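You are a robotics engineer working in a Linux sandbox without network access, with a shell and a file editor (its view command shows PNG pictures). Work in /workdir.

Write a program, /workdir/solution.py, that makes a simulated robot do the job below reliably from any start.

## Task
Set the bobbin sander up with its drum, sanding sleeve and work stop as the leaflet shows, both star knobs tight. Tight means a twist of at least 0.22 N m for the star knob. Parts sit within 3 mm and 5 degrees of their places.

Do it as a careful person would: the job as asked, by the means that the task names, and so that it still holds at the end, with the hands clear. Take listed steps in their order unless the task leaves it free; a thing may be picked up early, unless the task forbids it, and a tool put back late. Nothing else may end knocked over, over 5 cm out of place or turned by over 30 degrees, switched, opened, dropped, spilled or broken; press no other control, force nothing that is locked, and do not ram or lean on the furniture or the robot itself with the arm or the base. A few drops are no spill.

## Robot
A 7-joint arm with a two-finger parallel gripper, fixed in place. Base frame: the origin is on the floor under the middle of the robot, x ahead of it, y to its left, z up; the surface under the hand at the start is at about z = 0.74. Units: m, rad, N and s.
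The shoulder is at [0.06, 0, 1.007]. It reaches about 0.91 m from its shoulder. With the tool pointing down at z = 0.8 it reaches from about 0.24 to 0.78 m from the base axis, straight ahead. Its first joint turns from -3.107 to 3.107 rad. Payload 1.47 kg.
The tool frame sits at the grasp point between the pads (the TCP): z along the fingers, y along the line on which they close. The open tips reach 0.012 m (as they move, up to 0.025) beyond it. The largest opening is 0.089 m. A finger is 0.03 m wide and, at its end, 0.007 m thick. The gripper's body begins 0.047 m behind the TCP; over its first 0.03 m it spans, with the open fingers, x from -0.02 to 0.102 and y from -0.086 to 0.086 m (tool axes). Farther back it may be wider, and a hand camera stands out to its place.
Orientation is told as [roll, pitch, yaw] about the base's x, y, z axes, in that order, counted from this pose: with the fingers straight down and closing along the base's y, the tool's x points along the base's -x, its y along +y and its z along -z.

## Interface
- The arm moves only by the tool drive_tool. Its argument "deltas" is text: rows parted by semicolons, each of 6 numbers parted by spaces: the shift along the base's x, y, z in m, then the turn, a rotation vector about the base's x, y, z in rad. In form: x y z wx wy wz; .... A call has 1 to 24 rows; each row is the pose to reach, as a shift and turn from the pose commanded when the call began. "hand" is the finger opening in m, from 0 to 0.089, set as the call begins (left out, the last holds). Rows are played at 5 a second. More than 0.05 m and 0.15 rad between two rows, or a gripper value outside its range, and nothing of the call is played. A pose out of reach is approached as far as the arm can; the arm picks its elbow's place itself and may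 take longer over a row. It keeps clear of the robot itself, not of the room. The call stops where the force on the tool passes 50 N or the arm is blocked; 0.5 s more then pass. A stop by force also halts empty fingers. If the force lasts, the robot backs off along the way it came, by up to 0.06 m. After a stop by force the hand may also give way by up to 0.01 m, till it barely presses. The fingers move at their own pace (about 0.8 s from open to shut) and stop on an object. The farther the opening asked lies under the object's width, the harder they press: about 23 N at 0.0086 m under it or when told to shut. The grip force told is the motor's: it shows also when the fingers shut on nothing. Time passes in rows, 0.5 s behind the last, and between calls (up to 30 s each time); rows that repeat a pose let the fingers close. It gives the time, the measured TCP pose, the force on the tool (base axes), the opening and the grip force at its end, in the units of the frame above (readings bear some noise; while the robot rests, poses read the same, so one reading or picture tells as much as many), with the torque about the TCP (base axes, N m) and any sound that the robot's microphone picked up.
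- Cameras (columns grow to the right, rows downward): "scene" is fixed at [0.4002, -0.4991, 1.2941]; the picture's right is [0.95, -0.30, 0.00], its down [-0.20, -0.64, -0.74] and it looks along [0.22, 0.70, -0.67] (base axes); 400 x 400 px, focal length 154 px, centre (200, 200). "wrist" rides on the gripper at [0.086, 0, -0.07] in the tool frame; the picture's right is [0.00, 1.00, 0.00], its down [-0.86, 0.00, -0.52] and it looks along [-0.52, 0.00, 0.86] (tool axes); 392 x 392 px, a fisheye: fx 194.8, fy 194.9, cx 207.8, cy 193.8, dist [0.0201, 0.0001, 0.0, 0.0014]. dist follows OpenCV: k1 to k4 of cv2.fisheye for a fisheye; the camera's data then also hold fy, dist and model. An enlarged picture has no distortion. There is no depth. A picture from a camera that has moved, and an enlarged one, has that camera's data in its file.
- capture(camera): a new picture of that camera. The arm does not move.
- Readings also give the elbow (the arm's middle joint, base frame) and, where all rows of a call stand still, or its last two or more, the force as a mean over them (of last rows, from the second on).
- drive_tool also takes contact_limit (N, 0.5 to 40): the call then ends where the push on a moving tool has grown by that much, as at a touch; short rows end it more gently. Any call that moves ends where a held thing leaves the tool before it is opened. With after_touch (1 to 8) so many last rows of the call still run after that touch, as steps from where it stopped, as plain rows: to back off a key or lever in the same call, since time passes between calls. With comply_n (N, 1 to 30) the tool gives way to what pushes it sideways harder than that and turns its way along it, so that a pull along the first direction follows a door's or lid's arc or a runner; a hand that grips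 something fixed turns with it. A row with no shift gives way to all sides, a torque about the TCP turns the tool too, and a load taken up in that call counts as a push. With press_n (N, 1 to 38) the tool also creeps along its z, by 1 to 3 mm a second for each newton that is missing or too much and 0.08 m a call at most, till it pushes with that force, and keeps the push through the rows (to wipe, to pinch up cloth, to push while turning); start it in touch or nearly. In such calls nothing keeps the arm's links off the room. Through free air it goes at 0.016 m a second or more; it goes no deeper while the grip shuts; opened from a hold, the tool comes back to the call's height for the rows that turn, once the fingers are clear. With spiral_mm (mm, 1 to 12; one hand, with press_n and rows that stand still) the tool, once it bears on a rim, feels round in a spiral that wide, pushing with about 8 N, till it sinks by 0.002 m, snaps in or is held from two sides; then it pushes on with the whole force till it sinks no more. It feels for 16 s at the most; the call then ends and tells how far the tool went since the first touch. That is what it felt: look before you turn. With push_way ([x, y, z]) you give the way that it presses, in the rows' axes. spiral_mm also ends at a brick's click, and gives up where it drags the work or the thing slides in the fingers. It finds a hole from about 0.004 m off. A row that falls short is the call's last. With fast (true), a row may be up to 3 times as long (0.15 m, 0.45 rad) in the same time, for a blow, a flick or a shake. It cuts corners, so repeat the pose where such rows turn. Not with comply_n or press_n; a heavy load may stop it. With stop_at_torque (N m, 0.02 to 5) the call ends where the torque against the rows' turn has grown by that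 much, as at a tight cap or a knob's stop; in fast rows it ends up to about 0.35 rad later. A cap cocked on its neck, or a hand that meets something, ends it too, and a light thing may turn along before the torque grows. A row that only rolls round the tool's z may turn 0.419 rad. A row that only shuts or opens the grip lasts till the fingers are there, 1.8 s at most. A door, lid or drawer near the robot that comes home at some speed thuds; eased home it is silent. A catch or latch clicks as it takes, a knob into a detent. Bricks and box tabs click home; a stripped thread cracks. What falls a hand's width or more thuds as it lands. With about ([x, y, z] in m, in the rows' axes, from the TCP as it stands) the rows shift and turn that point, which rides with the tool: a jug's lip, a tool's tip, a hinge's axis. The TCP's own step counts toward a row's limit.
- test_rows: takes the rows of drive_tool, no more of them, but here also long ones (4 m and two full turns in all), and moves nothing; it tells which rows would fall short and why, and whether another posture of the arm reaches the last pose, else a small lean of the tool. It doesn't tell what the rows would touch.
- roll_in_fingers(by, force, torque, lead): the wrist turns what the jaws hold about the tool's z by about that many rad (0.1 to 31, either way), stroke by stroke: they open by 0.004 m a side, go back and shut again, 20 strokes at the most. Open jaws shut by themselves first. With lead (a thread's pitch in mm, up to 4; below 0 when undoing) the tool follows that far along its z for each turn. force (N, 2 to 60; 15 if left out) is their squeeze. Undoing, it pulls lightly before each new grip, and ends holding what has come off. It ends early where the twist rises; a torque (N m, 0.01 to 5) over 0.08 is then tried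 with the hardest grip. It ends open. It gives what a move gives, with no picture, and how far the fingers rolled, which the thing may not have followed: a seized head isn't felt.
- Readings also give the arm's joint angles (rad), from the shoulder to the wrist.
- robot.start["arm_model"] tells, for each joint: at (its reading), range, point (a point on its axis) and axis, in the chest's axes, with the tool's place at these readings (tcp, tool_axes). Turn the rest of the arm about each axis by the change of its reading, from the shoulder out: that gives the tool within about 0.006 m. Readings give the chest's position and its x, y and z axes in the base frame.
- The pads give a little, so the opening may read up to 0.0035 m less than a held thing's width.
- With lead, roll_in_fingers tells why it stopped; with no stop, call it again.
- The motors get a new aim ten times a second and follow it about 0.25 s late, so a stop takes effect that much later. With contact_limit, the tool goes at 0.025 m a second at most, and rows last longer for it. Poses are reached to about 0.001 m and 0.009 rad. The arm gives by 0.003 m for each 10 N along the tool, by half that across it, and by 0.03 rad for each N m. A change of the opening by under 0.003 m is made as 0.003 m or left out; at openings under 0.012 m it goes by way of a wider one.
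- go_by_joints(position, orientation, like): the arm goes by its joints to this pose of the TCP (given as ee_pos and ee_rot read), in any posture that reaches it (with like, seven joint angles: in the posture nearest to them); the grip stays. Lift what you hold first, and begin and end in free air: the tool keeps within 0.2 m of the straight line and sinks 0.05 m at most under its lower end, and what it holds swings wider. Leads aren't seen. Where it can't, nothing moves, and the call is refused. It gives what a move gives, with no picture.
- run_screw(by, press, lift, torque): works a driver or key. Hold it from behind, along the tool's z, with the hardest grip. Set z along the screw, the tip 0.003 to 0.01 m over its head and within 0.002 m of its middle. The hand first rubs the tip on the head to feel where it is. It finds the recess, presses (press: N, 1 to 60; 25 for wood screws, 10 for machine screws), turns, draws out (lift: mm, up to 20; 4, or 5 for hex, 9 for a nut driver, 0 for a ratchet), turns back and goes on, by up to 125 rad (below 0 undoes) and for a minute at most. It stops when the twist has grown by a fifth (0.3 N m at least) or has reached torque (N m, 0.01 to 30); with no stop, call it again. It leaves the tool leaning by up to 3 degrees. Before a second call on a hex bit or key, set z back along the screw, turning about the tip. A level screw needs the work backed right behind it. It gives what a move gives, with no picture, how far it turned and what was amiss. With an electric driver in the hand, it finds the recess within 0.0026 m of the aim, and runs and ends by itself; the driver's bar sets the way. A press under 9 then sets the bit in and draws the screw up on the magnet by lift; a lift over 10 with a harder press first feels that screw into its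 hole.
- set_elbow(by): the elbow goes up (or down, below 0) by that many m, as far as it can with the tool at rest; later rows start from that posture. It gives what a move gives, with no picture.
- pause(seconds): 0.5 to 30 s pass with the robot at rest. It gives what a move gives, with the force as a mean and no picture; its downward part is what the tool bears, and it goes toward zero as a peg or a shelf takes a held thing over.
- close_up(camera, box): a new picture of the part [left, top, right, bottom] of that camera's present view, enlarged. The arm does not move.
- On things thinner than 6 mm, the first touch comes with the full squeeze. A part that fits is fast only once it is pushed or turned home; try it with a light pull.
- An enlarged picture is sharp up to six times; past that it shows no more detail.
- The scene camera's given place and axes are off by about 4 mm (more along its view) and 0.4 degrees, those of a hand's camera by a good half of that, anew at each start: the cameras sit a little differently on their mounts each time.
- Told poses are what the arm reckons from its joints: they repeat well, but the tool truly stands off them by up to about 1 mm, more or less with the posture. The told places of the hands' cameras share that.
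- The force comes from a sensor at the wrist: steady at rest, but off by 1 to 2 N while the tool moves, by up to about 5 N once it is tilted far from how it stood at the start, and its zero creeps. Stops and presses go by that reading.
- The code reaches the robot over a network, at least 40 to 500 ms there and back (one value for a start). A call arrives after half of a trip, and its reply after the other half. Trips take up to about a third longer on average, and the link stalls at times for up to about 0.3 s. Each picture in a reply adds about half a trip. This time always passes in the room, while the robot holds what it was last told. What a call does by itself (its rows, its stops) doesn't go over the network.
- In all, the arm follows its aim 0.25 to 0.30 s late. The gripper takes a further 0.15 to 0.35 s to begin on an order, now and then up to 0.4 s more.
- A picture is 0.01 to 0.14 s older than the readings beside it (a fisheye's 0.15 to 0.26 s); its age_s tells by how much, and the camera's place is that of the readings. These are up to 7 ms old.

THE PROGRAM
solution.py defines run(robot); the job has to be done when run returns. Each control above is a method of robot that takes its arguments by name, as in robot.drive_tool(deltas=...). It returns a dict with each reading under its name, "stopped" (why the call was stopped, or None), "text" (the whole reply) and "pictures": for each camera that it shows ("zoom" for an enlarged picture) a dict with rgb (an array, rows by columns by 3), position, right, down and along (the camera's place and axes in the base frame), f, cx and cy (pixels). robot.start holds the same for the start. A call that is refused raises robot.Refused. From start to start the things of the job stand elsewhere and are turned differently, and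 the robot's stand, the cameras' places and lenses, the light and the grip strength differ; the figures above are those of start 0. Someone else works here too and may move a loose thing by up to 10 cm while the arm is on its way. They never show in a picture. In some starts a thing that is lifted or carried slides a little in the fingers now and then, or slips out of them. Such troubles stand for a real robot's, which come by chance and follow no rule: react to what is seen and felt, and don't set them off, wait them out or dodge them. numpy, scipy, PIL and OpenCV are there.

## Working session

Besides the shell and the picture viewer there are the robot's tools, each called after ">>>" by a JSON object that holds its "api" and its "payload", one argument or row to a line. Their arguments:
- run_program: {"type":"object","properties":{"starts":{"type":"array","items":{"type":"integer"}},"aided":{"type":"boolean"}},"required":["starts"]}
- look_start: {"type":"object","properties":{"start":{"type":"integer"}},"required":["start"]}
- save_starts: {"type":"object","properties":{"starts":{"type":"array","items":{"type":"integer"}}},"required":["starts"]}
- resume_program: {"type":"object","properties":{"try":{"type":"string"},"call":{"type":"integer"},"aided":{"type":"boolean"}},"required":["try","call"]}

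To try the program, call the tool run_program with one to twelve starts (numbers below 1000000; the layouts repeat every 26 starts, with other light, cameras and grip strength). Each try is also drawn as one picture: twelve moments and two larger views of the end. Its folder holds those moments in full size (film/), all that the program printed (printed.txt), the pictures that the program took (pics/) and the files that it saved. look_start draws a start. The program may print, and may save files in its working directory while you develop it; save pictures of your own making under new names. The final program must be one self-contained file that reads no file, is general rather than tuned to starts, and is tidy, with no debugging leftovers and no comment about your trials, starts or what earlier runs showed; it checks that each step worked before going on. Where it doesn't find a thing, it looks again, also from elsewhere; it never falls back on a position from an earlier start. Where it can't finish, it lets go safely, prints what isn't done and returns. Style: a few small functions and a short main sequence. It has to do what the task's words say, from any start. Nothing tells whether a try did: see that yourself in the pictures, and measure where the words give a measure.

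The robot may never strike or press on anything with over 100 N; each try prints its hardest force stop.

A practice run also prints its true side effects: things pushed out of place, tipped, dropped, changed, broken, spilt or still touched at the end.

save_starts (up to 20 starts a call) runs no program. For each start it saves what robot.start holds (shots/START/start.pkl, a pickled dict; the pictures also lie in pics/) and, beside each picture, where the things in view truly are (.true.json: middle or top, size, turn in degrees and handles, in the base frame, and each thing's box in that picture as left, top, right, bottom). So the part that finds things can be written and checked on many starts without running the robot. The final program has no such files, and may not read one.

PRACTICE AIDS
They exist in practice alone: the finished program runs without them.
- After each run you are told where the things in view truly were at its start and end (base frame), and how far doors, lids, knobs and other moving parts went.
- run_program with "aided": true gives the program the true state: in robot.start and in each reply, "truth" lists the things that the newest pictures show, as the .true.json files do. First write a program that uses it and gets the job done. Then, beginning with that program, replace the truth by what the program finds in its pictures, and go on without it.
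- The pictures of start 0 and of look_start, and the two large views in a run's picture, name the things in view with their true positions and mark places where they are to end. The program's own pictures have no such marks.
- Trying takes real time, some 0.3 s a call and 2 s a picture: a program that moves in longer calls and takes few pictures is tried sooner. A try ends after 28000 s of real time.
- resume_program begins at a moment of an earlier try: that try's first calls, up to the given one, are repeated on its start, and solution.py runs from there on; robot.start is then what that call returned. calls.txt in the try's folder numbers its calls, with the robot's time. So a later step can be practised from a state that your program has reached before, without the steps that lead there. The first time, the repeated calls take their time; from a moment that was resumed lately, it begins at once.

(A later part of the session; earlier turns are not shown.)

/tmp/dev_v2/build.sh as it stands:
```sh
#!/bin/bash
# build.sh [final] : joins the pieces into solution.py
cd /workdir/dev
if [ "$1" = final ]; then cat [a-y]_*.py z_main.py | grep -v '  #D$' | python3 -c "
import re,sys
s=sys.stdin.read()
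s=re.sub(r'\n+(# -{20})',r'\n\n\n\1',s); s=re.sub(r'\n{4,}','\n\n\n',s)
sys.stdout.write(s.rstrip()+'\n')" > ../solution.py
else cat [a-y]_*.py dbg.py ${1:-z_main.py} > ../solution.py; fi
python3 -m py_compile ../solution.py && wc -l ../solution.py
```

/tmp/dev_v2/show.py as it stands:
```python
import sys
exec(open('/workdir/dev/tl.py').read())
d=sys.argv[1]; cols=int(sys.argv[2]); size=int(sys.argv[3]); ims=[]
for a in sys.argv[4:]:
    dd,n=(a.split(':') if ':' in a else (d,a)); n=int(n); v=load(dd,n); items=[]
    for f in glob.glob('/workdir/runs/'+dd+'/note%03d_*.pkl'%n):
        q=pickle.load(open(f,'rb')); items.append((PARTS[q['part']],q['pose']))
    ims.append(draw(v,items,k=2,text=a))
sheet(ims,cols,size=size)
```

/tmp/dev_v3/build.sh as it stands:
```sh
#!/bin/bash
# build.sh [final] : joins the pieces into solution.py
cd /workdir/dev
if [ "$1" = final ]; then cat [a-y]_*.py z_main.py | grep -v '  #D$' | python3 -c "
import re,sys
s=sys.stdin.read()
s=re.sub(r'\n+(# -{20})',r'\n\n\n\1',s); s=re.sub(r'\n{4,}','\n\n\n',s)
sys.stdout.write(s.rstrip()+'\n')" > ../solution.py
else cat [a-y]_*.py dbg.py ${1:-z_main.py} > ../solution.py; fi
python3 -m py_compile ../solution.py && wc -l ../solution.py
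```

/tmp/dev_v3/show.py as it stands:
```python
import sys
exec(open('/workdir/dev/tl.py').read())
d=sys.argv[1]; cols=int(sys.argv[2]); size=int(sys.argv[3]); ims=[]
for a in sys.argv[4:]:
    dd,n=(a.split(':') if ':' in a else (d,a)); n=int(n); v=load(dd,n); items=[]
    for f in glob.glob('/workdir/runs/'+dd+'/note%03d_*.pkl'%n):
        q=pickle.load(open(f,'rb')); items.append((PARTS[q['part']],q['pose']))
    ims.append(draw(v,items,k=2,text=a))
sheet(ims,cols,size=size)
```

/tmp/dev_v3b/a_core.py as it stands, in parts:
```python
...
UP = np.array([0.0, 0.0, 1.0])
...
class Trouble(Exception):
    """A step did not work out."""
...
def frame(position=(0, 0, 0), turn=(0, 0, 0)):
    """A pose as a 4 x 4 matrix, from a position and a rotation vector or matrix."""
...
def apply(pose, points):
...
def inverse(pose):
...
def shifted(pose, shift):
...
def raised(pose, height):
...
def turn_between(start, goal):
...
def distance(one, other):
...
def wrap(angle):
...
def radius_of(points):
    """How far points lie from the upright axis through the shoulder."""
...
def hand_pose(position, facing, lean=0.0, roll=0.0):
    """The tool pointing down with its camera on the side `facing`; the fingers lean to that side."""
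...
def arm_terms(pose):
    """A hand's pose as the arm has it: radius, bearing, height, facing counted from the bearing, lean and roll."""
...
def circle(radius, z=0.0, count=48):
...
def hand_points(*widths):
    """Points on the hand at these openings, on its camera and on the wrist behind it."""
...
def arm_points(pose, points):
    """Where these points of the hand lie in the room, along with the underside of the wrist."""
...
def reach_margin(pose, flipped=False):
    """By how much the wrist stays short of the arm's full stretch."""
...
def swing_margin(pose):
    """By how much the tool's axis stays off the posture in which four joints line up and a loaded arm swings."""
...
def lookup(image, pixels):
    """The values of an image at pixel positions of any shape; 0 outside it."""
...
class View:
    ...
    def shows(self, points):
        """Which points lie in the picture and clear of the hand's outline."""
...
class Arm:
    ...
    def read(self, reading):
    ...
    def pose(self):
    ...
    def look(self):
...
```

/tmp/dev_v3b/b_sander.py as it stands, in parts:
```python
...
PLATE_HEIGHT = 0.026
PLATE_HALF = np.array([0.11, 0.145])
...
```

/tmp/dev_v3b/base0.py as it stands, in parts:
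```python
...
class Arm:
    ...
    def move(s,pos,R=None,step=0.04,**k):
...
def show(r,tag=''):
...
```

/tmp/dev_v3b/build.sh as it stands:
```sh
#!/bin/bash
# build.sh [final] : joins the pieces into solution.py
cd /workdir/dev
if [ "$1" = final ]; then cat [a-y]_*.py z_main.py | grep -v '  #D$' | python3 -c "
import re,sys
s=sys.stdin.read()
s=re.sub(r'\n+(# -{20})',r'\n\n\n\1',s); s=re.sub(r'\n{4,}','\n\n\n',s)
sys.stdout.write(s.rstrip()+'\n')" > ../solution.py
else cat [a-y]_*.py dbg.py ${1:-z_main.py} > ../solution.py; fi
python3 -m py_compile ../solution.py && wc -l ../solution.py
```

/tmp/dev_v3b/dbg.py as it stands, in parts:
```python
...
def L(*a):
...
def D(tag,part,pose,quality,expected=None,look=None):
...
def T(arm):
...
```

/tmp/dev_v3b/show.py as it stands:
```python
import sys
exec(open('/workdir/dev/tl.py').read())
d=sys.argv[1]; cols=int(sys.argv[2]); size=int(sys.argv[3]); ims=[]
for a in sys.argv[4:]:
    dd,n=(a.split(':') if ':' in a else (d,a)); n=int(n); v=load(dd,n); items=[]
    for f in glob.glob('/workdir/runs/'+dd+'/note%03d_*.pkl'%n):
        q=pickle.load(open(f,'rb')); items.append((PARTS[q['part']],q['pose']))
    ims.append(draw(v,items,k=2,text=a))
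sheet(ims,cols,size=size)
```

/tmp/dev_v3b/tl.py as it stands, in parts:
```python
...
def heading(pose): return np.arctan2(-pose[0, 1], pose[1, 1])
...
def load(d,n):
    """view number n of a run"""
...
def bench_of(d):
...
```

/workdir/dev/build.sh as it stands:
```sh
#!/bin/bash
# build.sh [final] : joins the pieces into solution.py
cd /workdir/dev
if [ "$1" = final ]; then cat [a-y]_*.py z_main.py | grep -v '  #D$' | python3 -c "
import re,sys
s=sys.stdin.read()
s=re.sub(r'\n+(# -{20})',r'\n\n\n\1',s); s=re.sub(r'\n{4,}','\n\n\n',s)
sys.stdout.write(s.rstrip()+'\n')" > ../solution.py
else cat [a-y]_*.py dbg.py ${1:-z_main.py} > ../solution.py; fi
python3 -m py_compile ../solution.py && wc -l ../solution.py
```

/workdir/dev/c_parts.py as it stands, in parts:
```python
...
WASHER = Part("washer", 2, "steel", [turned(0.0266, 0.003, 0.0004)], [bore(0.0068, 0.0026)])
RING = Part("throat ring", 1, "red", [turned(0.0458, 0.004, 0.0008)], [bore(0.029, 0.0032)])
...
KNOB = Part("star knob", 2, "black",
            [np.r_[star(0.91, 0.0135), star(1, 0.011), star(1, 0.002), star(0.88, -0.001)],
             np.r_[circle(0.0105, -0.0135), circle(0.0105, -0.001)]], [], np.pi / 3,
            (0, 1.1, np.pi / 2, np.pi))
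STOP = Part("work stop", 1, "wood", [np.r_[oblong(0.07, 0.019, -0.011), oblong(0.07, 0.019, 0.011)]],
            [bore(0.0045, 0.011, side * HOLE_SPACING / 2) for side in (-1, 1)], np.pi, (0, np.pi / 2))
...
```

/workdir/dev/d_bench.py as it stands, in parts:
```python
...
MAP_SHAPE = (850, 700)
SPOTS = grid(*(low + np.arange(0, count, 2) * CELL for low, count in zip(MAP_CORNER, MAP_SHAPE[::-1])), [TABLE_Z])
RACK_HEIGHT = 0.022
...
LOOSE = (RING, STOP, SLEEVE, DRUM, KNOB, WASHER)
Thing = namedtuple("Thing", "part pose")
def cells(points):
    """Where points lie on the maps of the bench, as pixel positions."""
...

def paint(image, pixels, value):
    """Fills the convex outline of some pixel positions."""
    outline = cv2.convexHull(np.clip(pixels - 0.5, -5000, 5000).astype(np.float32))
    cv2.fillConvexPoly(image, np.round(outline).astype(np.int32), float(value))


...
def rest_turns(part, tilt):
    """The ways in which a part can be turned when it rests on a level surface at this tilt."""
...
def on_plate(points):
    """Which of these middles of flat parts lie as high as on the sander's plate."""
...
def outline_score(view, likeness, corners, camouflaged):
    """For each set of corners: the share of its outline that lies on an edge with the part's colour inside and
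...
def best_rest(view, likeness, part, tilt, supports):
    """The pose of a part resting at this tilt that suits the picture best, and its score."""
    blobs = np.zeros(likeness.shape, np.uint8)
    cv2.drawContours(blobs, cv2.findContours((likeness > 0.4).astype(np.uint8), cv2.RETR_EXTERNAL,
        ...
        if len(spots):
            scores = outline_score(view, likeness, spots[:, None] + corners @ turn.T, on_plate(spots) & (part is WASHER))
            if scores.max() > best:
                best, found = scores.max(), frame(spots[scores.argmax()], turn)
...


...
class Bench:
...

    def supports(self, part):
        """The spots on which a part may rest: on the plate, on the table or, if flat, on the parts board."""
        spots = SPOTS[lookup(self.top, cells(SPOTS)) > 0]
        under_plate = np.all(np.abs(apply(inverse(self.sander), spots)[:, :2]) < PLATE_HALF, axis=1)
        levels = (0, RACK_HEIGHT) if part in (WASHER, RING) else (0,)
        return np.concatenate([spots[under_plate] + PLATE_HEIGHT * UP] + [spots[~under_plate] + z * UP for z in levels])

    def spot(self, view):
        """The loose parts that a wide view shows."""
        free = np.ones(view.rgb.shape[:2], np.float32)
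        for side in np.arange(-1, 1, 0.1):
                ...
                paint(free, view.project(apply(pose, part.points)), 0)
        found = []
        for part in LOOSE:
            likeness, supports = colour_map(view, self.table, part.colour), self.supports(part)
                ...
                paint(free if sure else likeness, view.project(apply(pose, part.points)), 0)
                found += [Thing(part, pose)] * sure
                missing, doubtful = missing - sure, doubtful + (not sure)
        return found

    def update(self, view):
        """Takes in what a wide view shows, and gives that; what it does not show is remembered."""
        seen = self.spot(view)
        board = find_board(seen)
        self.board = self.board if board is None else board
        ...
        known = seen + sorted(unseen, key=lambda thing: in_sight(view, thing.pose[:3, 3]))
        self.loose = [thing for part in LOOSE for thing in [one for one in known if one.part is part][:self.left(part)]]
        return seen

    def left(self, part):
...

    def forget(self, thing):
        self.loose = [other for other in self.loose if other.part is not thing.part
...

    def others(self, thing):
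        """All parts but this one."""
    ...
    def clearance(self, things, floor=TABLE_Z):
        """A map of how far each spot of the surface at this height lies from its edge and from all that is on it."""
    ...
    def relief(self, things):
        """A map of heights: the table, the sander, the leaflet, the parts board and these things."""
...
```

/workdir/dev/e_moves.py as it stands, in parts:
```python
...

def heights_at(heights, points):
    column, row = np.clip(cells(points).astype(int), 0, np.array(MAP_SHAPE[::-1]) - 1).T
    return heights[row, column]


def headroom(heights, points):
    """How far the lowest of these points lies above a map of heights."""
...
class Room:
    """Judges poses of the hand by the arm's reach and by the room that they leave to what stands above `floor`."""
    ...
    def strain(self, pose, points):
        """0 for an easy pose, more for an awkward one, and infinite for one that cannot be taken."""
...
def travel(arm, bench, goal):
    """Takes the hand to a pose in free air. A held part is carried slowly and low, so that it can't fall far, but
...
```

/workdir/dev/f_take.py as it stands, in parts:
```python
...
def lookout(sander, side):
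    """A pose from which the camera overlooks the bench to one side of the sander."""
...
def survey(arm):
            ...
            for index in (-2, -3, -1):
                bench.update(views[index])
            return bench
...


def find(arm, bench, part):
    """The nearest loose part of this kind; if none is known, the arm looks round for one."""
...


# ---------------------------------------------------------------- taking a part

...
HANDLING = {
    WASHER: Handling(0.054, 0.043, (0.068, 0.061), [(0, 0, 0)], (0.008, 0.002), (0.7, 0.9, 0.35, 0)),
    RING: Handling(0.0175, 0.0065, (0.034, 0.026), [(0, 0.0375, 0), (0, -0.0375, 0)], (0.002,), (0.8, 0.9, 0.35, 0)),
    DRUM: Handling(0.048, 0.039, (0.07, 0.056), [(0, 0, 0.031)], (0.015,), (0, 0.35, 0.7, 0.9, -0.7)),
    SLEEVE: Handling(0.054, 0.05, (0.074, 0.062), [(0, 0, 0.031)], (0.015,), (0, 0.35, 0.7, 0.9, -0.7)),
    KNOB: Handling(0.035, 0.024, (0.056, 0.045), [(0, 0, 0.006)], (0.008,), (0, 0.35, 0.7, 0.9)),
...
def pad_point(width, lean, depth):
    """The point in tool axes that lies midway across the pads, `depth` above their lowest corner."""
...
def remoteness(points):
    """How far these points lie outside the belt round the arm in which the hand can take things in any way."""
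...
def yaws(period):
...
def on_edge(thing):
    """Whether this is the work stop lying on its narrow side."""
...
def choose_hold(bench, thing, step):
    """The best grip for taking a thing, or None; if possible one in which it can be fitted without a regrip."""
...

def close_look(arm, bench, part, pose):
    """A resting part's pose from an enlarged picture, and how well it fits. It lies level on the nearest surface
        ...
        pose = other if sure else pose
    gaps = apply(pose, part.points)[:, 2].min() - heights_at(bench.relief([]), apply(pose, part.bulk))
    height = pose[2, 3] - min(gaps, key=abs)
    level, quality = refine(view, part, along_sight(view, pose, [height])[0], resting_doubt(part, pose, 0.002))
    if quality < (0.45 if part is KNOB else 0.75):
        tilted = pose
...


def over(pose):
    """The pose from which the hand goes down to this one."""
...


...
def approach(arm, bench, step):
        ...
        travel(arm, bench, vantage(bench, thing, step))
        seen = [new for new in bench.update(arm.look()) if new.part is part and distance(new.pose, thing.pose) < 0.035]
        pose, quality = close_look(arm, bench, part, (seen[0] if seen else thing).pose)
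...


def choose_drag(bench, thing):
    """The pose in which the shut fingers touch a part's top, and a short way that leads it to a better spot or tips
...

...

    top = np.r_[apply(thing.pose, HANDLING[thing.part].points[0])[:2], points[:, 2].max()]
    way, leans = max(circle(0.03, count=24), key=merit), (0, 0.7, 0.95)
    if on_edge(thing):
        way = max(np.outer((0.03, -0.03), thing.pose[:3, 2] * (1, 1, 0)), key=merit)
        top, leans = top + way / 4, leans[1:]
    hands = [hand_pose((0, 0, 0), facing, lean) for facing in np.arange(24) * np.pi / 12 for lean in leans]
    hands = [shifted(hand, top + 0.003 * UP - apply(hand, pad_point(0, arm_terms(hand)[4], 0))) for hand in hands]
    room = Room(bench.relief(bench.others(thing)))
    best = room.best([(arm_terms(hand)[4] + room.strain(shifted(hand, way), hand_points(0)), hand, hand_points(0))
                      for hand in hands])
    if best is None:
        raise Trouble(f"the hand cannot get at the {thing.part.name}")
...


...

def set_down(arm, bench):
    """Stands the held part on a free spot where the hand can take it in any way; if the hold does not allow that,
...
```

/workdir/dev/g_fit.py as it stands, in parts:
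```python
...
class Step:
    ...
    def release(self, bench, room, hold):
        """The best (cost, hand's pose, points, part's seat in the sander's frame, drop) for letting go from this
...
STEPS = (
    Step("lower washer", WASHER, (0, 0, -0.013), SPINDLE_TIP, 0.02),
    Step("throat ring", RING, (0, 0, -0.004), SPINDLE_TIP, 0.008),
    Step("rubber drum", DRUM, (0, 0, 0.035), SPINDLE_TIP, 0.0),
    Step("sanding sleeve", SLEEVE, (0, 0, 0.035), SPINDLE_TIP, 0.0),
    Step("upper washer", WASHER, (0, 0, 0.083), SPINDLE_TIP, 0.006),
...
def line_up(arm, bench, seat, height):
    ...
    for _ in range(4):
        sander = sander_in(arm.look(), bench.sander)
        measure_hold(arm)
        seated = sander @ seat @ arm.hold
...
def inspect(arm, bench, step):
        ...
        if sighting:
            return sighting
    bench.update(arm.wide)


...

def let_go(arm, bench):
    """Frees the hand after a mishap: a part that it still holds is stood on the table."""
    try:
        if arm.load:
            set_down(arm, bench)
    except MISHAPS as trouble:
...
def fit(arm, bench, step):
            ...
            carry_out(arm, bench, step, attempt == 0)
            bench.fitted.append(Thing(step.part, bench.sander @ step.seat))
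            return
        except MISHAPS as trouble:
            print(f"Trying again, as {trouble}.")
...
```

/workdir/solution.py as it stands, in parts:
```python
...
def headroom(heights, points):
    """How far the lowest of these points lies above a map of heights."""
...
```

```bash
cd /workdir; grep -n -v '^  #' runs/059_start28/log.txt | grep -v 'spot \|colour' | sed -n "/STEP spindle/,\$p" | cut -c1-200 | head -40; echo; grep -n -v '^  #' runs/059_start32/log.txt | grep -v 'colour' | sed -n "/STEP rubber/,\$p" | cut -c1-200 | head -50
```

```text
672:STEP spindle's star knob
678:    close star knob @427 [ 0.6983 -0.2461  0.7535] q=0.99 tilt=[-0.  0.] | true [0.698, -0.247, 0.753] tilt 0 yaw 90.0 err=[0.3 0.9 0.5]
679:    hold star knob 0.0 [ 0.6841 -0.3679  0.7758 -0.159   0.0002  0.0003] (0.056,) 0.041
687:    between star knob @434 [ 0.699  -0.2464  0.7535] q=0.76 tilt=[ 0.1 -0. ] | true [0.698, -0.247, 0.753] tilt 0 yaw 90.0 err=[1.  0.6 0.5]
692:    DROP spindle's star knob at [ 0.637  -0.0404  0.889 ] of 13 19
694:TROUBLE the spindle's star knob was let go in practice
699:    NOTE drum washer [0.605, 0.01, 0.849] tilt 0
700:    NOTE throat ring [0.605, 0.01, 0.762] tilt 0
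701:    NOTE sanding sleeve [0.605, 0.011, 0.801] tilt 0
702:    NOTE star knob [0.644, -0.021, 0.784] tilt 90
703:    NOTE drum washer [0.605, 0.01, 0.849] tilt 0
704:    NOTE throat ring [0.605, 0.01, 0.762] tilt 0
705:    NOTE sanding sleeve [0.605, 0.011, 0.801] tilt 0
706:    NOTE star knob [0.644, -0.021, 0.784] tilt 90
713:    check star knob @449 [0.6052 0.0105 0.8665] q=0.17 tilt=[ 0. -0.] off=[ 0.  -0.7  0.9] rot=[ 0.  -0.  29.5] | true [0.644, -0.021, 0.784] tilt 90 yaw -109.0 err=[-38.8  31.5  82.5]
719:    check star knob @453 [0.6045 0.0122 0.8761] q=0.17 tilt=[0. 0.] off=[-0.8  1.2 10.6] rot=[ -0.    0.  -29.2] | true [0.644, -0.021, 0.784] tilt 90 yaw -109.0 err=[-39.5  33.2  92.1]
734:    close star knob @457 [ 0.6439 -0.0198  0.7842] q=0.79 tilt=[-54.2  18.6] | true [0.644, -0.021, 0.784] tilt 90 yaw -109.0 err=[-0.1  1.2  0.2]
735:    hold star knob NONE
736:TROUBLE the hand cannot get at the star knob
741:    NOTE drum washer [0.605, 0.01, 0.849] tilt 0
742:    NOTE throat ring [0.605, 0.01, 0.762] tilt 0
743:    NOTE sanding sleeve [0.605, 0.011, 0.801] tilt 0
744:    NOTE drum washer [0.605, 0.01, 0.753] tilt 0
745:    NOTE star knob [0.644, -0.021, 0.784] tilt 90
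746:    NOTE drum washer [0.605, 0.01, 0.849] tilt 0
747:    NOTE throat ring [0.605, 0.01, 0.762] tilt 0
748:    NOTE sanding sleeve [0.605, 0.011, 0.801] tilt 0
749:    NOTE drum washer [0.605, 0.01, 0.753] tilt 0
750:    NOTE star knob [0.644, -0.021, 0.784] tilt 90
755:    check star knob @465 [0.6054 0.0107 0.8664] q=0.18 tilt=[ 0. -0.] off=[ 0.1 -0.2  1.1] rot=[ 0.  -0.  29.5] | true [0.644, -0.021, 0.784] tilt 90 yaw -109.0 err=[-38.6  31.7  82.4]
761:    check star knob @469 [0.6046 0.0126 0.8763] q=0.17 tilt=[0. 0.] off=[-0.9  1.4 10.6] rot=[ -0.   0. -29.] | true [0.644, -0.021, 0.784] tilt 90 yaw -109.0 err=[-39.4  33.6  92.3]
777:    close star knob @473 [ 0.6439 -0.0198  0.7842] q=0.78 tilt=[-54.3  18.4] | true [0.644, -0.021, 0.784] tilt 90 yaw -109.0 err=[-0.1  1.2  0.2]
778:    hold star knob NONE
779:TROUBLE the hand cannot get at the star knob
784:    NOTE drum washer [0.605, 0.01, 0.849] tilt 0
785:    NOTE throat ring [0.605, 0.01, 0.762] tilt 0
786:    NOTE sanding sleeve [0.605, 0.011, 0.801] tilt 0
787:    NOTE drum washer [0.605, 0.01, 0.753] tilt 0
788:    NOTE star knob [0.644, -0.021, 0.784] tilt 90
789:    NOTE drum washer [0.605, 0.01, 0.849] tilt 0

1225:STEP rubber drum
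1226:    hold rubber drum 0.0 [ 0.6645  0.2504  0.8239 -0.0759  0.0001  0.    ] (0.07,) 0.057
1231:    spot work stop [0.6234 0.307  0.751 ] 1.0 0.65 0.66
1232:    spot sanding sleeve [0.7829 0.2505 0.7843] 1.0 0.83 0.8
1233:    spot sanding sleeve [0.7899 0.2674 0.767 ] -0.0 0.56 0.3
1234:    spot rubber drum [0.7039 0.1645 0.7848] 1.0 0.99 0.96
1235:    spot star knob [0.7291 0.0897 0.7534] 1.0 0.91 1.0
1237:    close rubber drum @700 [0.7039 0.1643 0.785 ] q=0.94 tilt=[ 0. -0.] | true [0.704, 0.164, 0.785] tilt 0 yaw 116.0 err=[-0.1  0.3  0. ]
1238:    hold rubber drum 0.0 [ 0.6646  0.2498  0.8239 -0.0752 -0.0003 -0.0004] (0.07,) 0.057
1245:    between rubber drum @706 [0.7034 0.1644 0.785 ] q=0.89 tilt=[ 0. -0.] | true [0.704, 0.164, 0.785] tilt 0 yaw 116.0 err=[-0.6  0.4  0. ]
1250:    DROP rubber drum at [0.6282 0.2982 0.8312] of 9 23
1252:TROUBLE the rubber drum was let go in practice
1257:    NOTE rubber drum [0.627, 0.3, 0.807] tilt 1
1258:    NOTE drum washer [0.353, 0.389, 0.757] tilt 32
1259:    NOTE work stop [0.611, 0.296, 0.751] tilt 0
1260:    NOTE rubber drum [0.627, 0.3, 0.807] tilt 1
1261:    NOTE drum washer [0.353, 0.389, 0.757] tilt 32
1262:    NOTE work stop [0.611, 0.296, 0.751] tilt 0
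1269:    check rubber drum @721 [0.493  0.4376 0.8033] q=0.23 tilt=[-0.2 -0.2] off=[2.7 0.2 2.1] rot=[-0.  -0.3 -0. ] | true [0.627, 0.3, 0.807] tilt 0 yaw 128.0 err=[-134.   137.6   -3.7]
1275:    check rubber drum @725 [0.492  0.4383 0.8046] q=0.19 tilt=[-0.1 -0.4] off=[2.4 1.4 3.2] rot=[ 0.2 -0.4  0. ] | true [0.627, 0.3, 0.807] tilt 0 yaw 128.0 err=[-135.   138.3   -2.4]
1281:    spot sanding sleeve [0.7826 0.2508 0.7848] 1.0 0.84 0.97
1282:    spot rubber drum [0.6328 0.31   0.785 ] 1.0 0.74 0.66
1283:    spot rubber drum [0.6367 0.3151 0.764 ] -0.0 0.52 0.47
1284:    spot star knob [0.4841 0.1469 0.7535] 1.0 1.0 1.0
1285:    spot star knob [0.7283 0.0906 0.7535] 1.0 0.99 1.0
1286:    spot washer [0.4644 0.5752 0.769 ] 1.0 0.5 0.3
1287:    hold rubber drum 0.0 [ 0.6513  0.496   0.824   0.0276 -0.0001  0.0001] (0.07,) 0.07
1292:    spot sanding sleeve [0.7831 0.25   0.7848] 1.0 0.65 0.97
1293:    spot sanding sleeve [0.7914 0.234  0.767 ] 0.0 0.57 0.44
1294:    spot rubber drum [0.6217 0.2957 0.785 ] 1.0 0.64 0.36
1295:    spot rubber drum [0.605  0.2798 0.764 ] 0.0 0.56 0.22
1296:    spot star knob [0.6324 0.3058 0.7535] 1.0 0.55 0.29
1297:    spot star knob [0.6381 0.3599 0.7555] 0.45 0.57 0.37
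1298:    spot star knob [0.5676 0.2281 0.7582] 0.0 0.55 0.43
1299:    spot star knob [0.6248 0.3018 0.7535] -1.0 0.52 0.38
1300:    spot star knob [0.6324 0.3058 0.7535] 1.0 0.55 0.29
1301:    spot star knob [0.6381 0.3599 0.7555] 0.45 0.57 0.37
1302:    spot star knob [0.6266 0.3027 0.7582] 0.0 0.54 0.35
1303:    spot star knob [0.6248 0.3018 0.7535] -1.0 0.52 0.38
1304:    spot washer [0.5079 0.3033 0.769 ] 1.0 0.62 0.3
1305:    spot washer [0.5493 0.3864 0.769 ] 1.0 0.51 0.09
1307:    unseen rubber drum @734 [0.6335 0.3087 0.785 ] q=0.15 tilt=[ 0.1 -0.1] | true [0.627, 0.3, 0.807] tilt 0 yaw 128.0 err=[  6.5   8.7 -22. ]
1311:    spot sanding sleeve [0.7831 0.2505 0.7848] 1.0 0.83 0.97
1312:    spot rubber drum [0.6333 0.3097 0.785 ] 1.0 0.74 0.67
1313:    spot rubber drum [0.5255 0.4899 0.79  ] 0.0 0.57 0.33
1314:    spot star knob [0.4843 0.1469 0.7535] 1.0 0.97 1.0
1315:    spot star knob [0.7285 0.0902 0.7535] 1.0 0.97 1.0
1316:    spot washer [0.4647 0.5751 0.769 ] 1.0 0.51 0.28
1317:    hold rubber drum 0.0 [ 0.6516  0.4953  0.824   0.0283 -0.0001  0.0001] (0.07,) 0.07
1322:    spot sanding sleeve [0.7832 0.2501 0.7848] 1.0 0.65 0.97
```

```bash
cd /workdir; cat > /tmp/h.py <<'E'
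exec(open('/workdir/dev/tl.py').read())
np.set_printoptions(precision=3,suppress=True,linewidth=200)
B=bench_of('059_start28'); B.fitted=[Thing(s.part,B.sander@s.seat) for s in STEPS[:5]]
q=pickle.load(open('runs/059_start28/note457_close.pkl','rb')); pose=q['pose']
print(B.sander[:3,3],heading(B.sander),apply(inverse(B.sander),B.leaflet[:3,3]),apply(inverse(B.sander),pose[:3,3]),pose[:3,2])
thing=Thing(KNOB,pose); bench=B
points, plate = apply(thing.pose, thing.part.bulk), bench.sander[2, 3]
top = np.r_[apply(thing.pose, HANDLING[thing.part].points[0])[:2], points[:, 2].max()]
print(top,apply(inverse(B.sander),top))
room = Room(bench.relief(bench.others(thing)))
for lean in (0,0.35,0.7,0.95):
  for facing in np.arange(24)*np.pi/12:
    hand=hand_pose((0,0,0),facing,lean); hand=shifted(hand, top + 0.003 * UP - apply(hand, pad_point(0, lean, 0)))
    P=arm_points(hand,hand_points(0)); h=P[:,2]-heights_at(room.tight,P); i=h.argmin()
    if h[i]>-0.03: print(lean,round(wrap(facing),2),round(reach_margin(hand),3),round(h[i],4),apply(inverse(hand),P[i]),apply(inverse(B.sander),P[i]),room.strain(hand,hand_points(0)))
E
python3 /tmp/h.py; python3 dev/show.py 059_start28 3 500 448 456 457
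```

```text
[0.605 0.012 0.766] 0.0011692132459341848 [ 0.179 -0.078 -0.026] [ 0.039 -0.031  0.018] [-0.946  0.324  0.002]
[ 0.638 -0.018  0.802] [ 0.033 -0.029  0.036]
0 0.79 0.142 -0.0088 [-0.007 -0.018 -0.014] [ 0.015 -0.022  0.077] inf
0 -2.36 0.142 -0.0088 [-0.007  0.018 -0.014] [ 0.025 -0.012  0.077] inf
0.35 0.0 0.218 -0.0104 [-0.014 -0.018 -0.014] [ 0.022 -0.011  0.076] inf
0.35 0.26 0.215 -0.0104 [-0.014 -0.018 -0.014] [ 0.018 -0.015  0.076] inf
0.35 0.52 0.206 -0.0109 [-0.009 -0.014 -0.011] [ 0.021 -0.02   0.075] inf
0.35 0.79 0.193 -0.0104 [-0.014 -0.018 -0.014] [ 0.012 -0.025  0.076] inf
0.35 1.05 0.176 -0.027 [ 0.003 -0.014  0.01 ] [ 0.027 -0.011  0.059] inf
0.35 -2.36 0.082 -0.008 [-0.007  0.018 -0.014] [ 0.024 -0.013  0.078] inf
0.35 -2.09 0.099 -0.0109 [-0.009  0.014 -0.011] [ 0.024 -0.018  0.075] inf
0.35 -1.83 0.119 -0.0109 [-0.009  0.014 -0.011] [ 0.021 -0.02   0.075] inf
0.35 -1.57 0.14 -0.0104 [-0.014  0.012 -0.014] [ 0.021 -0.018  0.076] inf
0.35 -1.31 0.161 -0.0104 [-0.014  0.012 -0.014] [ 0.019 -0.022  0.076] inf
0.35 -1.05 0.18 0.0009 [-0.014  0.005 -0.026] [ 0.021 -0.019  0.087] 3.502617936826476
0.35 -0.79 0.197 0.0009 [-0.014  0.001 -0.026] [ 0.022 -0.019  0.087] 3.411496583293937
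0.35 -0.52 0.209 -0.0021 [-0.016 -0.007 -0.017] [ 0.024 -0.016  0.078] inf
0.35 -0.26 0.216 -0.0104 [-0.014 -0.018 -0.014] [ 0.027 -0.009  0.076] inf
0.7 0.0 0.289 -0.0259 [-0.016 -0.007 -0.003] [ 0.015 -0.022  0.06 ] inf
0.7 0.26 0.283 -0.026 [-0.009 -0.014  0.003] [ 0.021 -0.018  0.06 ] inf
0.7 0.52 0.266 -0.026 [-0.009 -0.014  0.003] [ 0.019 -0.022  0.06 ] inf
0.7 0.79 0.239 -0.0074 [-0.    -0.018 -0.014] [ 0.012 -0.025  0.079] inf
0.7 -2.88 -0.031 -0.0292 [0.003 0.014 0.017] [ 0.02  -0.019  0.057] inf
0.7 -2.36 0.012 -0.0029 [ 0.007  0.018 -0.014] [ 0.025 -0.012  0.083] inf
0.7 -2.09 0.045 -0.0205 [-0.009  0.014 -0.004] [ 0.027 -0.011  0.066] inf
0.7 -1.83 0.084 -0.026 [-0.009  0.014  0.003] [ 0.022 -0.018  0.06 ] inf
0.7 -1.57 0.127 -0.026 [-0.009  0.014  0.003] [ 0.019 -0.021  0.06 ] inf
0.7 -1.05 0.212 -0.0259 [-0.016  0.    -0.003] [ 0.024 -0.014  0.06 ] inf
0.7 -0.79 0.246 -0.0259 [-0.016 -0.007 -0.003] [ 0.026 -0.012  0.06 ] inf
0.7 -0.52 0.271 -0.0259 [-0.016 -0.007 -0.003] [ 0.021 -0.015  0.06 ] inf
0.7 -0.26 0.286 -0.0259 [-0.016 -0.007 -0.003] [ 0.018 -0.018  0.06 ] inf
0.95 0.79 0.257 -0.0003 [ 0.014 -0.018 -0.014] [ 0.011 -0.026  0.086] inf
0.95 1.05 0.21 -0.0273 [ 0.003 -0.014  0.017] [ 0.024 -0.018  0.059] inf
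0.95 1.31 0.155 -0.0224 [ 0.009 -0.014  0.017] [ 0.022 -0.017  0.064] inf
0.95 1.57 0.099 -0.0224 [ 0.009 -0.014  0.017] [ 0.019 -0.021  0.064] inf
0.95 1.83 0.045 -0.026 [ 0.01  -0.007  0.024] [ 0.022 -0.017  0.06 ] inf
0.95 2.09 -0.003 -0.026 [ 0.01  -0.007  0.024] [ 0.02 -0.02  0.06] inf
0.95 2.36 -0.044 -0.0208 [ 0.016 -0.007  0.024] [ 0.015 -0.021  0.065] inf
0.95 2.62 -0.074 -0.026 [0.01  0.007 0.024] [ 0.024 -0.016  0.06 ] inf
0.95 2.88 -0.092 -0.026 [0.01  0.007 0.024] [ 0.02  -0.019  0.06 ] inf
0.95 -3.14 -0.097 -0.026 [0.01  0.007 0.024] [ 0.018 -0.022  0.06 ] inf
0.95 -2.88 -0.089 -0.0224 [0.009 0.014 0.017] [ 0.021 -0.018  0.064] inf
0.95 -2.62 -0.068 -0.0273 [0.003 0.014 0.017] [ 0.021 -0.02   0.059] inf
0.95 -2.36 -0.035 0.0392 [-0.016 -0.007  0.024] [ 0.038 -0.034  0.039] inf
0.95 -2.09 0.007 -0.0287 [-0.009  0.014  0.003] [ 0.028 -0.011  0.057] inf
```

View /tmp/a.png

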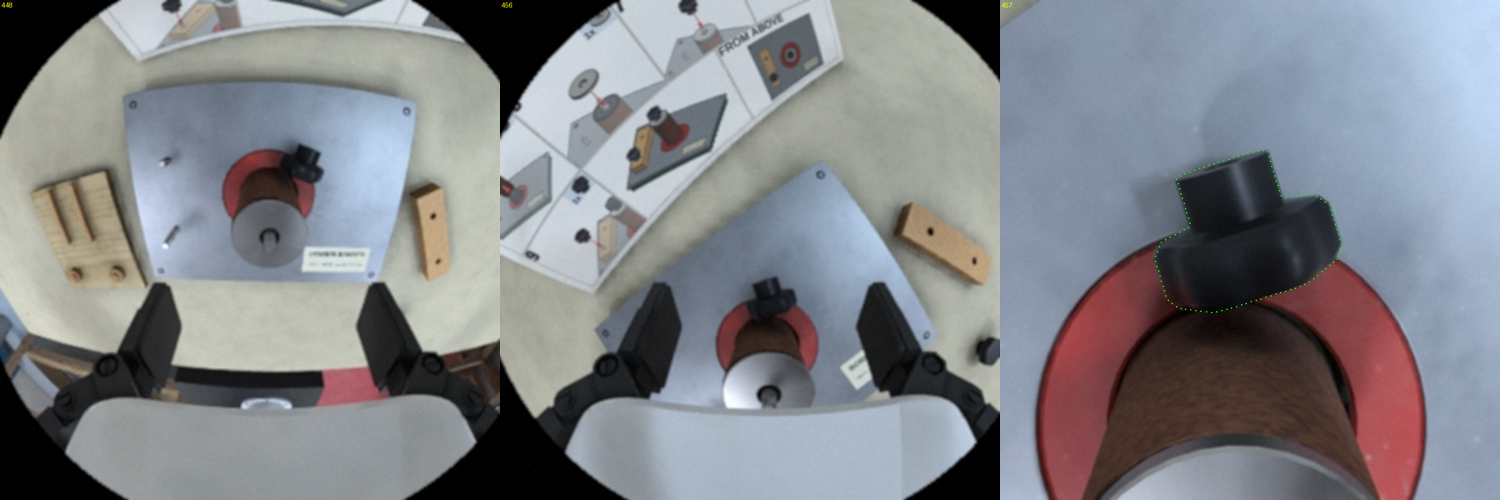

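```bash
cd /workdir; cp -r dev /tmp/dev_v3c; python3 - <<'E'
import re
def sub(f,a,b):
    s=open('dev/'+f).read(); assert s.count(a)==1,(f,a,s.count(a)); open('dev/'+f,'w').write(s.replace(a,b))

# supports on top of flat things
sub('d_bench.py','''    def supports(self, part):
        """The spots on which a part may rest: on the plate, on the table or, if flat, on the parts board."""
        spots = SPOTS[lookup(self.top, cells(SPOTS)) > 0]
        under_plate = np.all(np.abs(apply(inverse(self.sander), spots)[:, :2]) < PLATE_HALF, axis=1)
        levels = (0, RACK_HEIGHT) if part in (WASHER, RING) else (0,)
        return np.concatenate([spots[under_plate] + PLATE_HEIGHT * UP] + [spots[~under_plate] + z * UP for z in levels])

    def spot(self, view):
        """The loose parts that a wide view shows."""
''','''    def ground(self, part):
        """A map of the heights of all that a part may have come to rest on."""
        return self.relief([thing for thing in self.loose + self.fitted if thing.part is STOP and part is not STOP])

    def supports(self, part):
        """The spots on which a part may rest: on the plate, on the table, on a flat thing or, if it is flat itself,
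        on the rack of the parts board."""
        spots = SPOTS[lookup(self.top, cells(SPOTS)) > 0]
        under_plate = np.all(np.abs(apply(inverse(self.sander), spots)[:, :2]) < PLATE_HALF, axis=1)
        floor = spots + np.outer(under_plate, PLATE_HEIGHT * UP)
        if part in (WASHER, RING):
            return np.r_[floor, spots[~under_plate] + RACK_HEIGHT * UP]
        steps = heights_at(self.ground(part), spots) - floor[:, 2]
        return np.r_[floor, (floor + np.outer(steps, UP))[(steps > 0.01) & (steps < 0.024)]]

    def spot(self, view):
        """The loose parts that a wide view shows for sure, and those that it may show."""
''')
sub('d_bench.py','''        found = []
        for part in LOOSE:''','''        found, guessed = [], []
        for part in LOOSE:''')
sub('d_bench.py','''                found += [Thing(part, pose)] * sure
                missing, doubtful = missing - sure, doubtful + (not sure)
        return found

    def update(self, view):
        """Takes in what a wide view shows, and gives that; what it does not show is remembered."""
        seen = self.spot(view)
''','''                (found if sure else guessed).append(Thing(part, pose))
                missing, doubtful = missing - sure, doubtful + (not sure)
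        return found, guessed

    def update(self, view, seen):
        """Takes in what was seen in a wide view; what it does not show is remembered."""
''')
sub('d_bench.py','''for thing in [one for one in known if one.part is part][:self.left(part)]]
        return seen
''','''for thing in [one for one in known if one.part is part][:self.left(part)]]
''')
sub('d_bench.py','''    def forget(self, thing):''','''    def known(self, part):
        return [thing for thing in self.loose if thing.part is part]

    def forget(self, thing):''')
# heights_at is needed by the bench
sub('e_moves.py','''def heights_at(heights, points):
    column, row = np.clip(cells(points).astype(int), 0, np.array(MAP_SHAPE[::-1]) - 1).T
    return heights[row, column]


''','')
sub('d_bench.py','''def paint(image''','''def heights_at(heights, points):
    column, row = np.clip(cells(points).astype(int), 0, np.array(MAP_SHAPE[::-1]) - 1).T
    return heights[row, column]


def paint(image''')

f='f_take.py'
sub(f,'''                bench.update(views[index])''','''                bench.update(views[index], bench.spot(views[index])[0])''')
s=open('dev/'+f).read()
cl=s[s.index('def close_look('):s.index('def over(')]
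sub(f,cl,'')
cl=cl.replace('heights_at(bench.relief([]),','heights_at(bench.ground(part),').replace('else 0.75','else 0.83')
sub(f,s[s.index('def find('):s.index('# ---------------------------------------------------------------- taking a part')],cl+'''def take_stock(arm, bench):
    """Takes in what the last look shows, and gives that. While a part is missing, all that may be it is enlarged."""
    seen, guessed = bench.spot(arm.wide)
    bench.update(arm.wide, seen)
    for part, pose in guessed:
        if len(bench.known(part)) < bench.left(part):
            pose, quality = close_look(arm, bench, part, pose)
            D("guess", part, pose, quality)  #D
            if quality > 0.7:
                seen.append(Thing(part, pose))
                bench.update(arm.wide, seen)
    return seen


def find(arm, bench, part):
    """The nearest loose part of this kind, or one that has fallen onto the sander and is in the way there. If none
    is known, the arm looks round for one."""
    for side in (-0.3, 0.27, 0.0, -0.55, 0.5, None):
        if bench.known(part):
            return min(bench.known(part), key=lambda one: distance(one.pose, arm.pose) - on_plate(one.pose[:3, 3]))
        if side is None:
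            raise Trouble(f"no {part.name} is seen")
        travel(arm, bench, lookout(bench.sander, side))
        arm.look()
        take_stock(arm, bench)


''')
sub(f,'''        seen = [new for new in bench.update(arm.look()) if new.part is part''','''        arm.look()
        seen = [new for new in take_stock(arm, bench) if new.part is part''')
sub(f,'''    way, leans = max(circle(0.03, count=24), key=merit), (0, 0.7, 0.95)
    if on_edge(thing):
        way = max(np.outer((0.03, -0.03), thing.pose[:3, 2] * (1, 1, 0)), key=merit)
        top, leans = top + way / 4, leans[1:]
    hands = [hand_pose((0, 0, 0), facing, lean) for facing in np.arange(24) * np.pi / 12 for lean in leans]
    hands = [shifted(hand, top + 0.003 * UP - apply(hand, pad_point(0, arm_terms(hand)[4], 0))) for hand in hands]
    room = Room(bench.relief(bench.others(thing)))
    best = room.best([(arm_terms(hand)[4] + room.strain(shifted(hand, way), hand_points(0)), hand, hand_points(0))
                      for hand in hands])
''','''    ways, touches = circle(0.03, count=24), ((0, 0), (0.7, 0), (0.95, 0), (0, 0.3))
    if on_edge(thing):
        ways, touches = np.outer((0.03, -0.03), thing.pose[:3, 2] * (1, 1, 0)), ((0.7, 0.25), (0.95, 0.25))
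    room, way, choices = Room(bench.relief(bench.others(thing))), max(ways, key=merit), []
    for facing, (lean, ahead) in product(np.arange(24) * np.pi / 12, touches):
        hand = hand_pose((0, 0, 0), facing, lean)
        hand[:3, 3] = top + ahead * way + 0.003 * UP - apply(hand, pad_point(0, lean, 0))
        choices.append((lean + 4 * ahead + room.strain(shifted(hand, way), hand_points(0)), hand, hand_points(0)))
    best = room.best(choices)
''')
s=open('dev/'+f).read()
sub(f,s[s.index('def set_down('):],'''def leads_on(bench, step, rest, hold):
    """Whether a part that is set down in this pose stands, or else can be taken in another hold."""
    if rest[2, 2] > 0.8:
        return True
    grip = choose_hold(bench, Thing(step.part, rest), step)
    return grip and np.linalg.norm(turn_between(inverse(grip.part) @ grip.hand, hold)) > 0.3


def set_down(arm, bench, step):
    """Stands the held part on a free spot where the hand can take it in any way; if the hold does not allow that,
    the part is laid on its side."""
    part, things = step.part, bench.loose + bench.fitted
    merit = (np.minimum(lookup(bench.clearance(things), cells(SPOTS)), 0.11) - remoteness(SPOTS)
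             - 0.25 * np.abs(radius_of(SPOTS) - 0.5) - 0.1 * np.linalg.norm(SPOTS - arm.position, axis=1))
    room, choices = Room(bench.relief(things)), []
    for yaw, tilt in product(yaws(0), {KNOB: (0, 0.17, 0.57, -1.6), STOP: (0,)}.get(part, part.tilts)):
        rest = yaw @ frame(turn=(0, tilt, 0))
        rest[:3, 3] = SPOTS[merit.argmax()] - apply(rest, part.points)[:, 2].min() * UP
        hand = raised(rest @ arm.hold, 0.004)
        choices.append((40 * abs(tilt) + 2 * (swing_margin(hand) < 0) + room.strain(hand, hand_points(arm.width)), rest))
    rests = [rest for cost, rest in sorted(choices, key=lambda choice: choice[0]) if cost < np.inf]
    if not rests:
        raise Trouble(f"there is no room to set the {part.name} down")
    rest = next((rest for rest in rests if leads_on(bench, step, rest, arm.hold)), rests[0])
    travel(arm, bench, raised(rest @ arm.hold, 0.016))
    L("    setdown", arm_terms(rest @ arm.hold), rest[2, 2], rest[:3, 3]); T(arm)  #D
    arm.move(raised(rest @ arm.hold, -0.008), step=0.003, contact_limit=2)
    T(arm)  #D
    release(arm)
    T(arm)  #D
    bench.loose.append(Thing(part, rest))
''')
f='g_fit.py'
sub(f,'''            return sighting
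    bench.update(arm.wide)
''','''            return sighting
        take_stock(arm, bench)
''')
sub(f,'def let_go(arm, bench):','def let_go(arm, bench, step):')
sub(f,'set_down(arm, bench)','set_down(arm, bench, step)')
sub(f,'            let_go(arm, bench)\n','            let_go(arm, bench, step)\n')
E
grep -n 'update(\|\.spot(' dev/[a-z]_*.py; dev/build.sh final; python3 dev/lint.py
```

```text
dev/d_bench.py:229:    def update(self, view, seen):
dev/f_take.py:30:                bench.update(views[index], bench.spot(views[index])[0])
dev/f_take.py:57:    seen, guessed = bench.spot(arm.wide)
dev/f_take.py:58:    bench.update(arm.wide, seen)
dev/f_take.py:65:                bench.update(arm.wide, seen)
1565 ../solution.py
unused globals set()
unused attrs set() {'__init__'}
wide 773
wide 1297
```

```bash
cd /workdir; sed -n '773p;1297p' solution.py; python3 - <<'E'
def sub(f,a,b):
    s=open('dev/'+f).read(); assert s.count(a)==1,(f,a,s.count(a)); open('dev/'+f,'w').write(s.replace(a,b))
sub('d_bench.py','''            scores = outline_score(view, likeness, spots[:, None] + corners @ turn.T, on_plate(spots) & (part is WASHER))
''','''            camouflaged = on_plate(spots) & (part is WASHER)
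            scores = outline_score(view, likeness, spots[:, None] + corners @ turn.T, camouflaged)
''')
sub('f_take.py','''        choices.append((40 * abs(tilt) + 2 * (swing_margin(hand) < 0) + room.strain(hand, hand_points(arm.width)), rest))
''','''        strain = room.strain(hand, hand_points(arm.width)) + 2 * (swing_margin(hand) < 0)
        choices.append((40 * abs(tilt) + strain, rest))
''')
sub('g_fit.py','''            bench.fitted.append(Thing(step.part, bench.sander @ step.seat))
''','''            bench.fitted.append(Thing(step.part, bench.sander @ step.seat))
            bench.forget(bench.fitted[-1])
''')
E
dev/build.sh final; python3 dev/lint.py
cat > /tmp/mc.py <<'E'
# which resting poses on the plate leave no hold and no drag
import sys
exec(open('/workdir/dev/tl.py').read())
np.set_printoptions(precision=3,suppress=True,linewidth=200)
from collections import Counter
rng=np.random.default_rng(1); res=Counter()
runs=['059_start%d'%s for s in range(28,36)]
for si in map(int,sys.argv[1].split(',')):
  step=STEPS[si]; part=step.part; k=0
  while k<int(sys.argv[2]):
    r=runs[k%8]; B=bench_of(r); B.fitted=[Thing(s.part,B.sander@s.seat) for s in STEPS[:si]]
    tilt=rng.choice(part.tilts); turns=rest_turns(part,tilt); R=turns[rng.integers(len(turns))]
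    rad,ang=rng.uniform(0.03,0.09),rng.uniform(0,7)
    c=np.array(step.seat[:3,3]); p=apply(B.sander,(c[0]+rad*np.cos(ang),c[1]+rad*np.sin(ang),0))
    if np.any(np.abs(apply(inverse(B.sander),p)[:2])>PLATE_HALF-0.01): continue
    pose=frame(p-(part.points@R[2]).min()*UP,R)
    if headroom(B.relief(B.fitted),apply(pose,part.bulk))<-0.001: continue
    k+=1; th=Thing(part,pose)
    if choose_hold(B,th,step): res[si,'hold']+=1; continue
    try: choose_drag(B,th); res[si,'drag']+=1
    except Trouble: res[si,'none']+=1; print(si,r,apply(inverse(B.sander),pose[:3,3]),round(tilt,2),flush=True)
print(sorted(res.items()))
E
time python3 /tmp/mc.py 3,4,5,7 48
```

```text
            scores = outline_score(view, likeness, spots[:, None] + corners @ turn.T, on_plate(spots) & (part is WASHER))
        choices.append((40 * abs(tilt) + 2 * (swing_margin(hand) < 0) + room.strain(hand, hand_points(arm.width)), rest))
1568 ../solution.py
unused globals set()
unused attrs set() {'__init__'}
[((3, 'drag'), 7), ((3, 'hold'), 41), ((4, 'hold'), 48), ((5, 'drag'), 21), ((5, 'hold'), 27), ((7, 'drag'), 24), ((7, 'hold'), 24)]
real	0m56.616s
user	0m53.759s
sys	0m2.922s
```

```bash
cd /workdir; cat dev/params.txt; echo 'SEED=5;CHANCE=0.7;WHICH=range(8)' > dev/params.txt; dev/build.sh ex14.py
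```

```text
SEED=5;CHANCE=0.7;WHICH=range(8)
1657 ../solution.py
```

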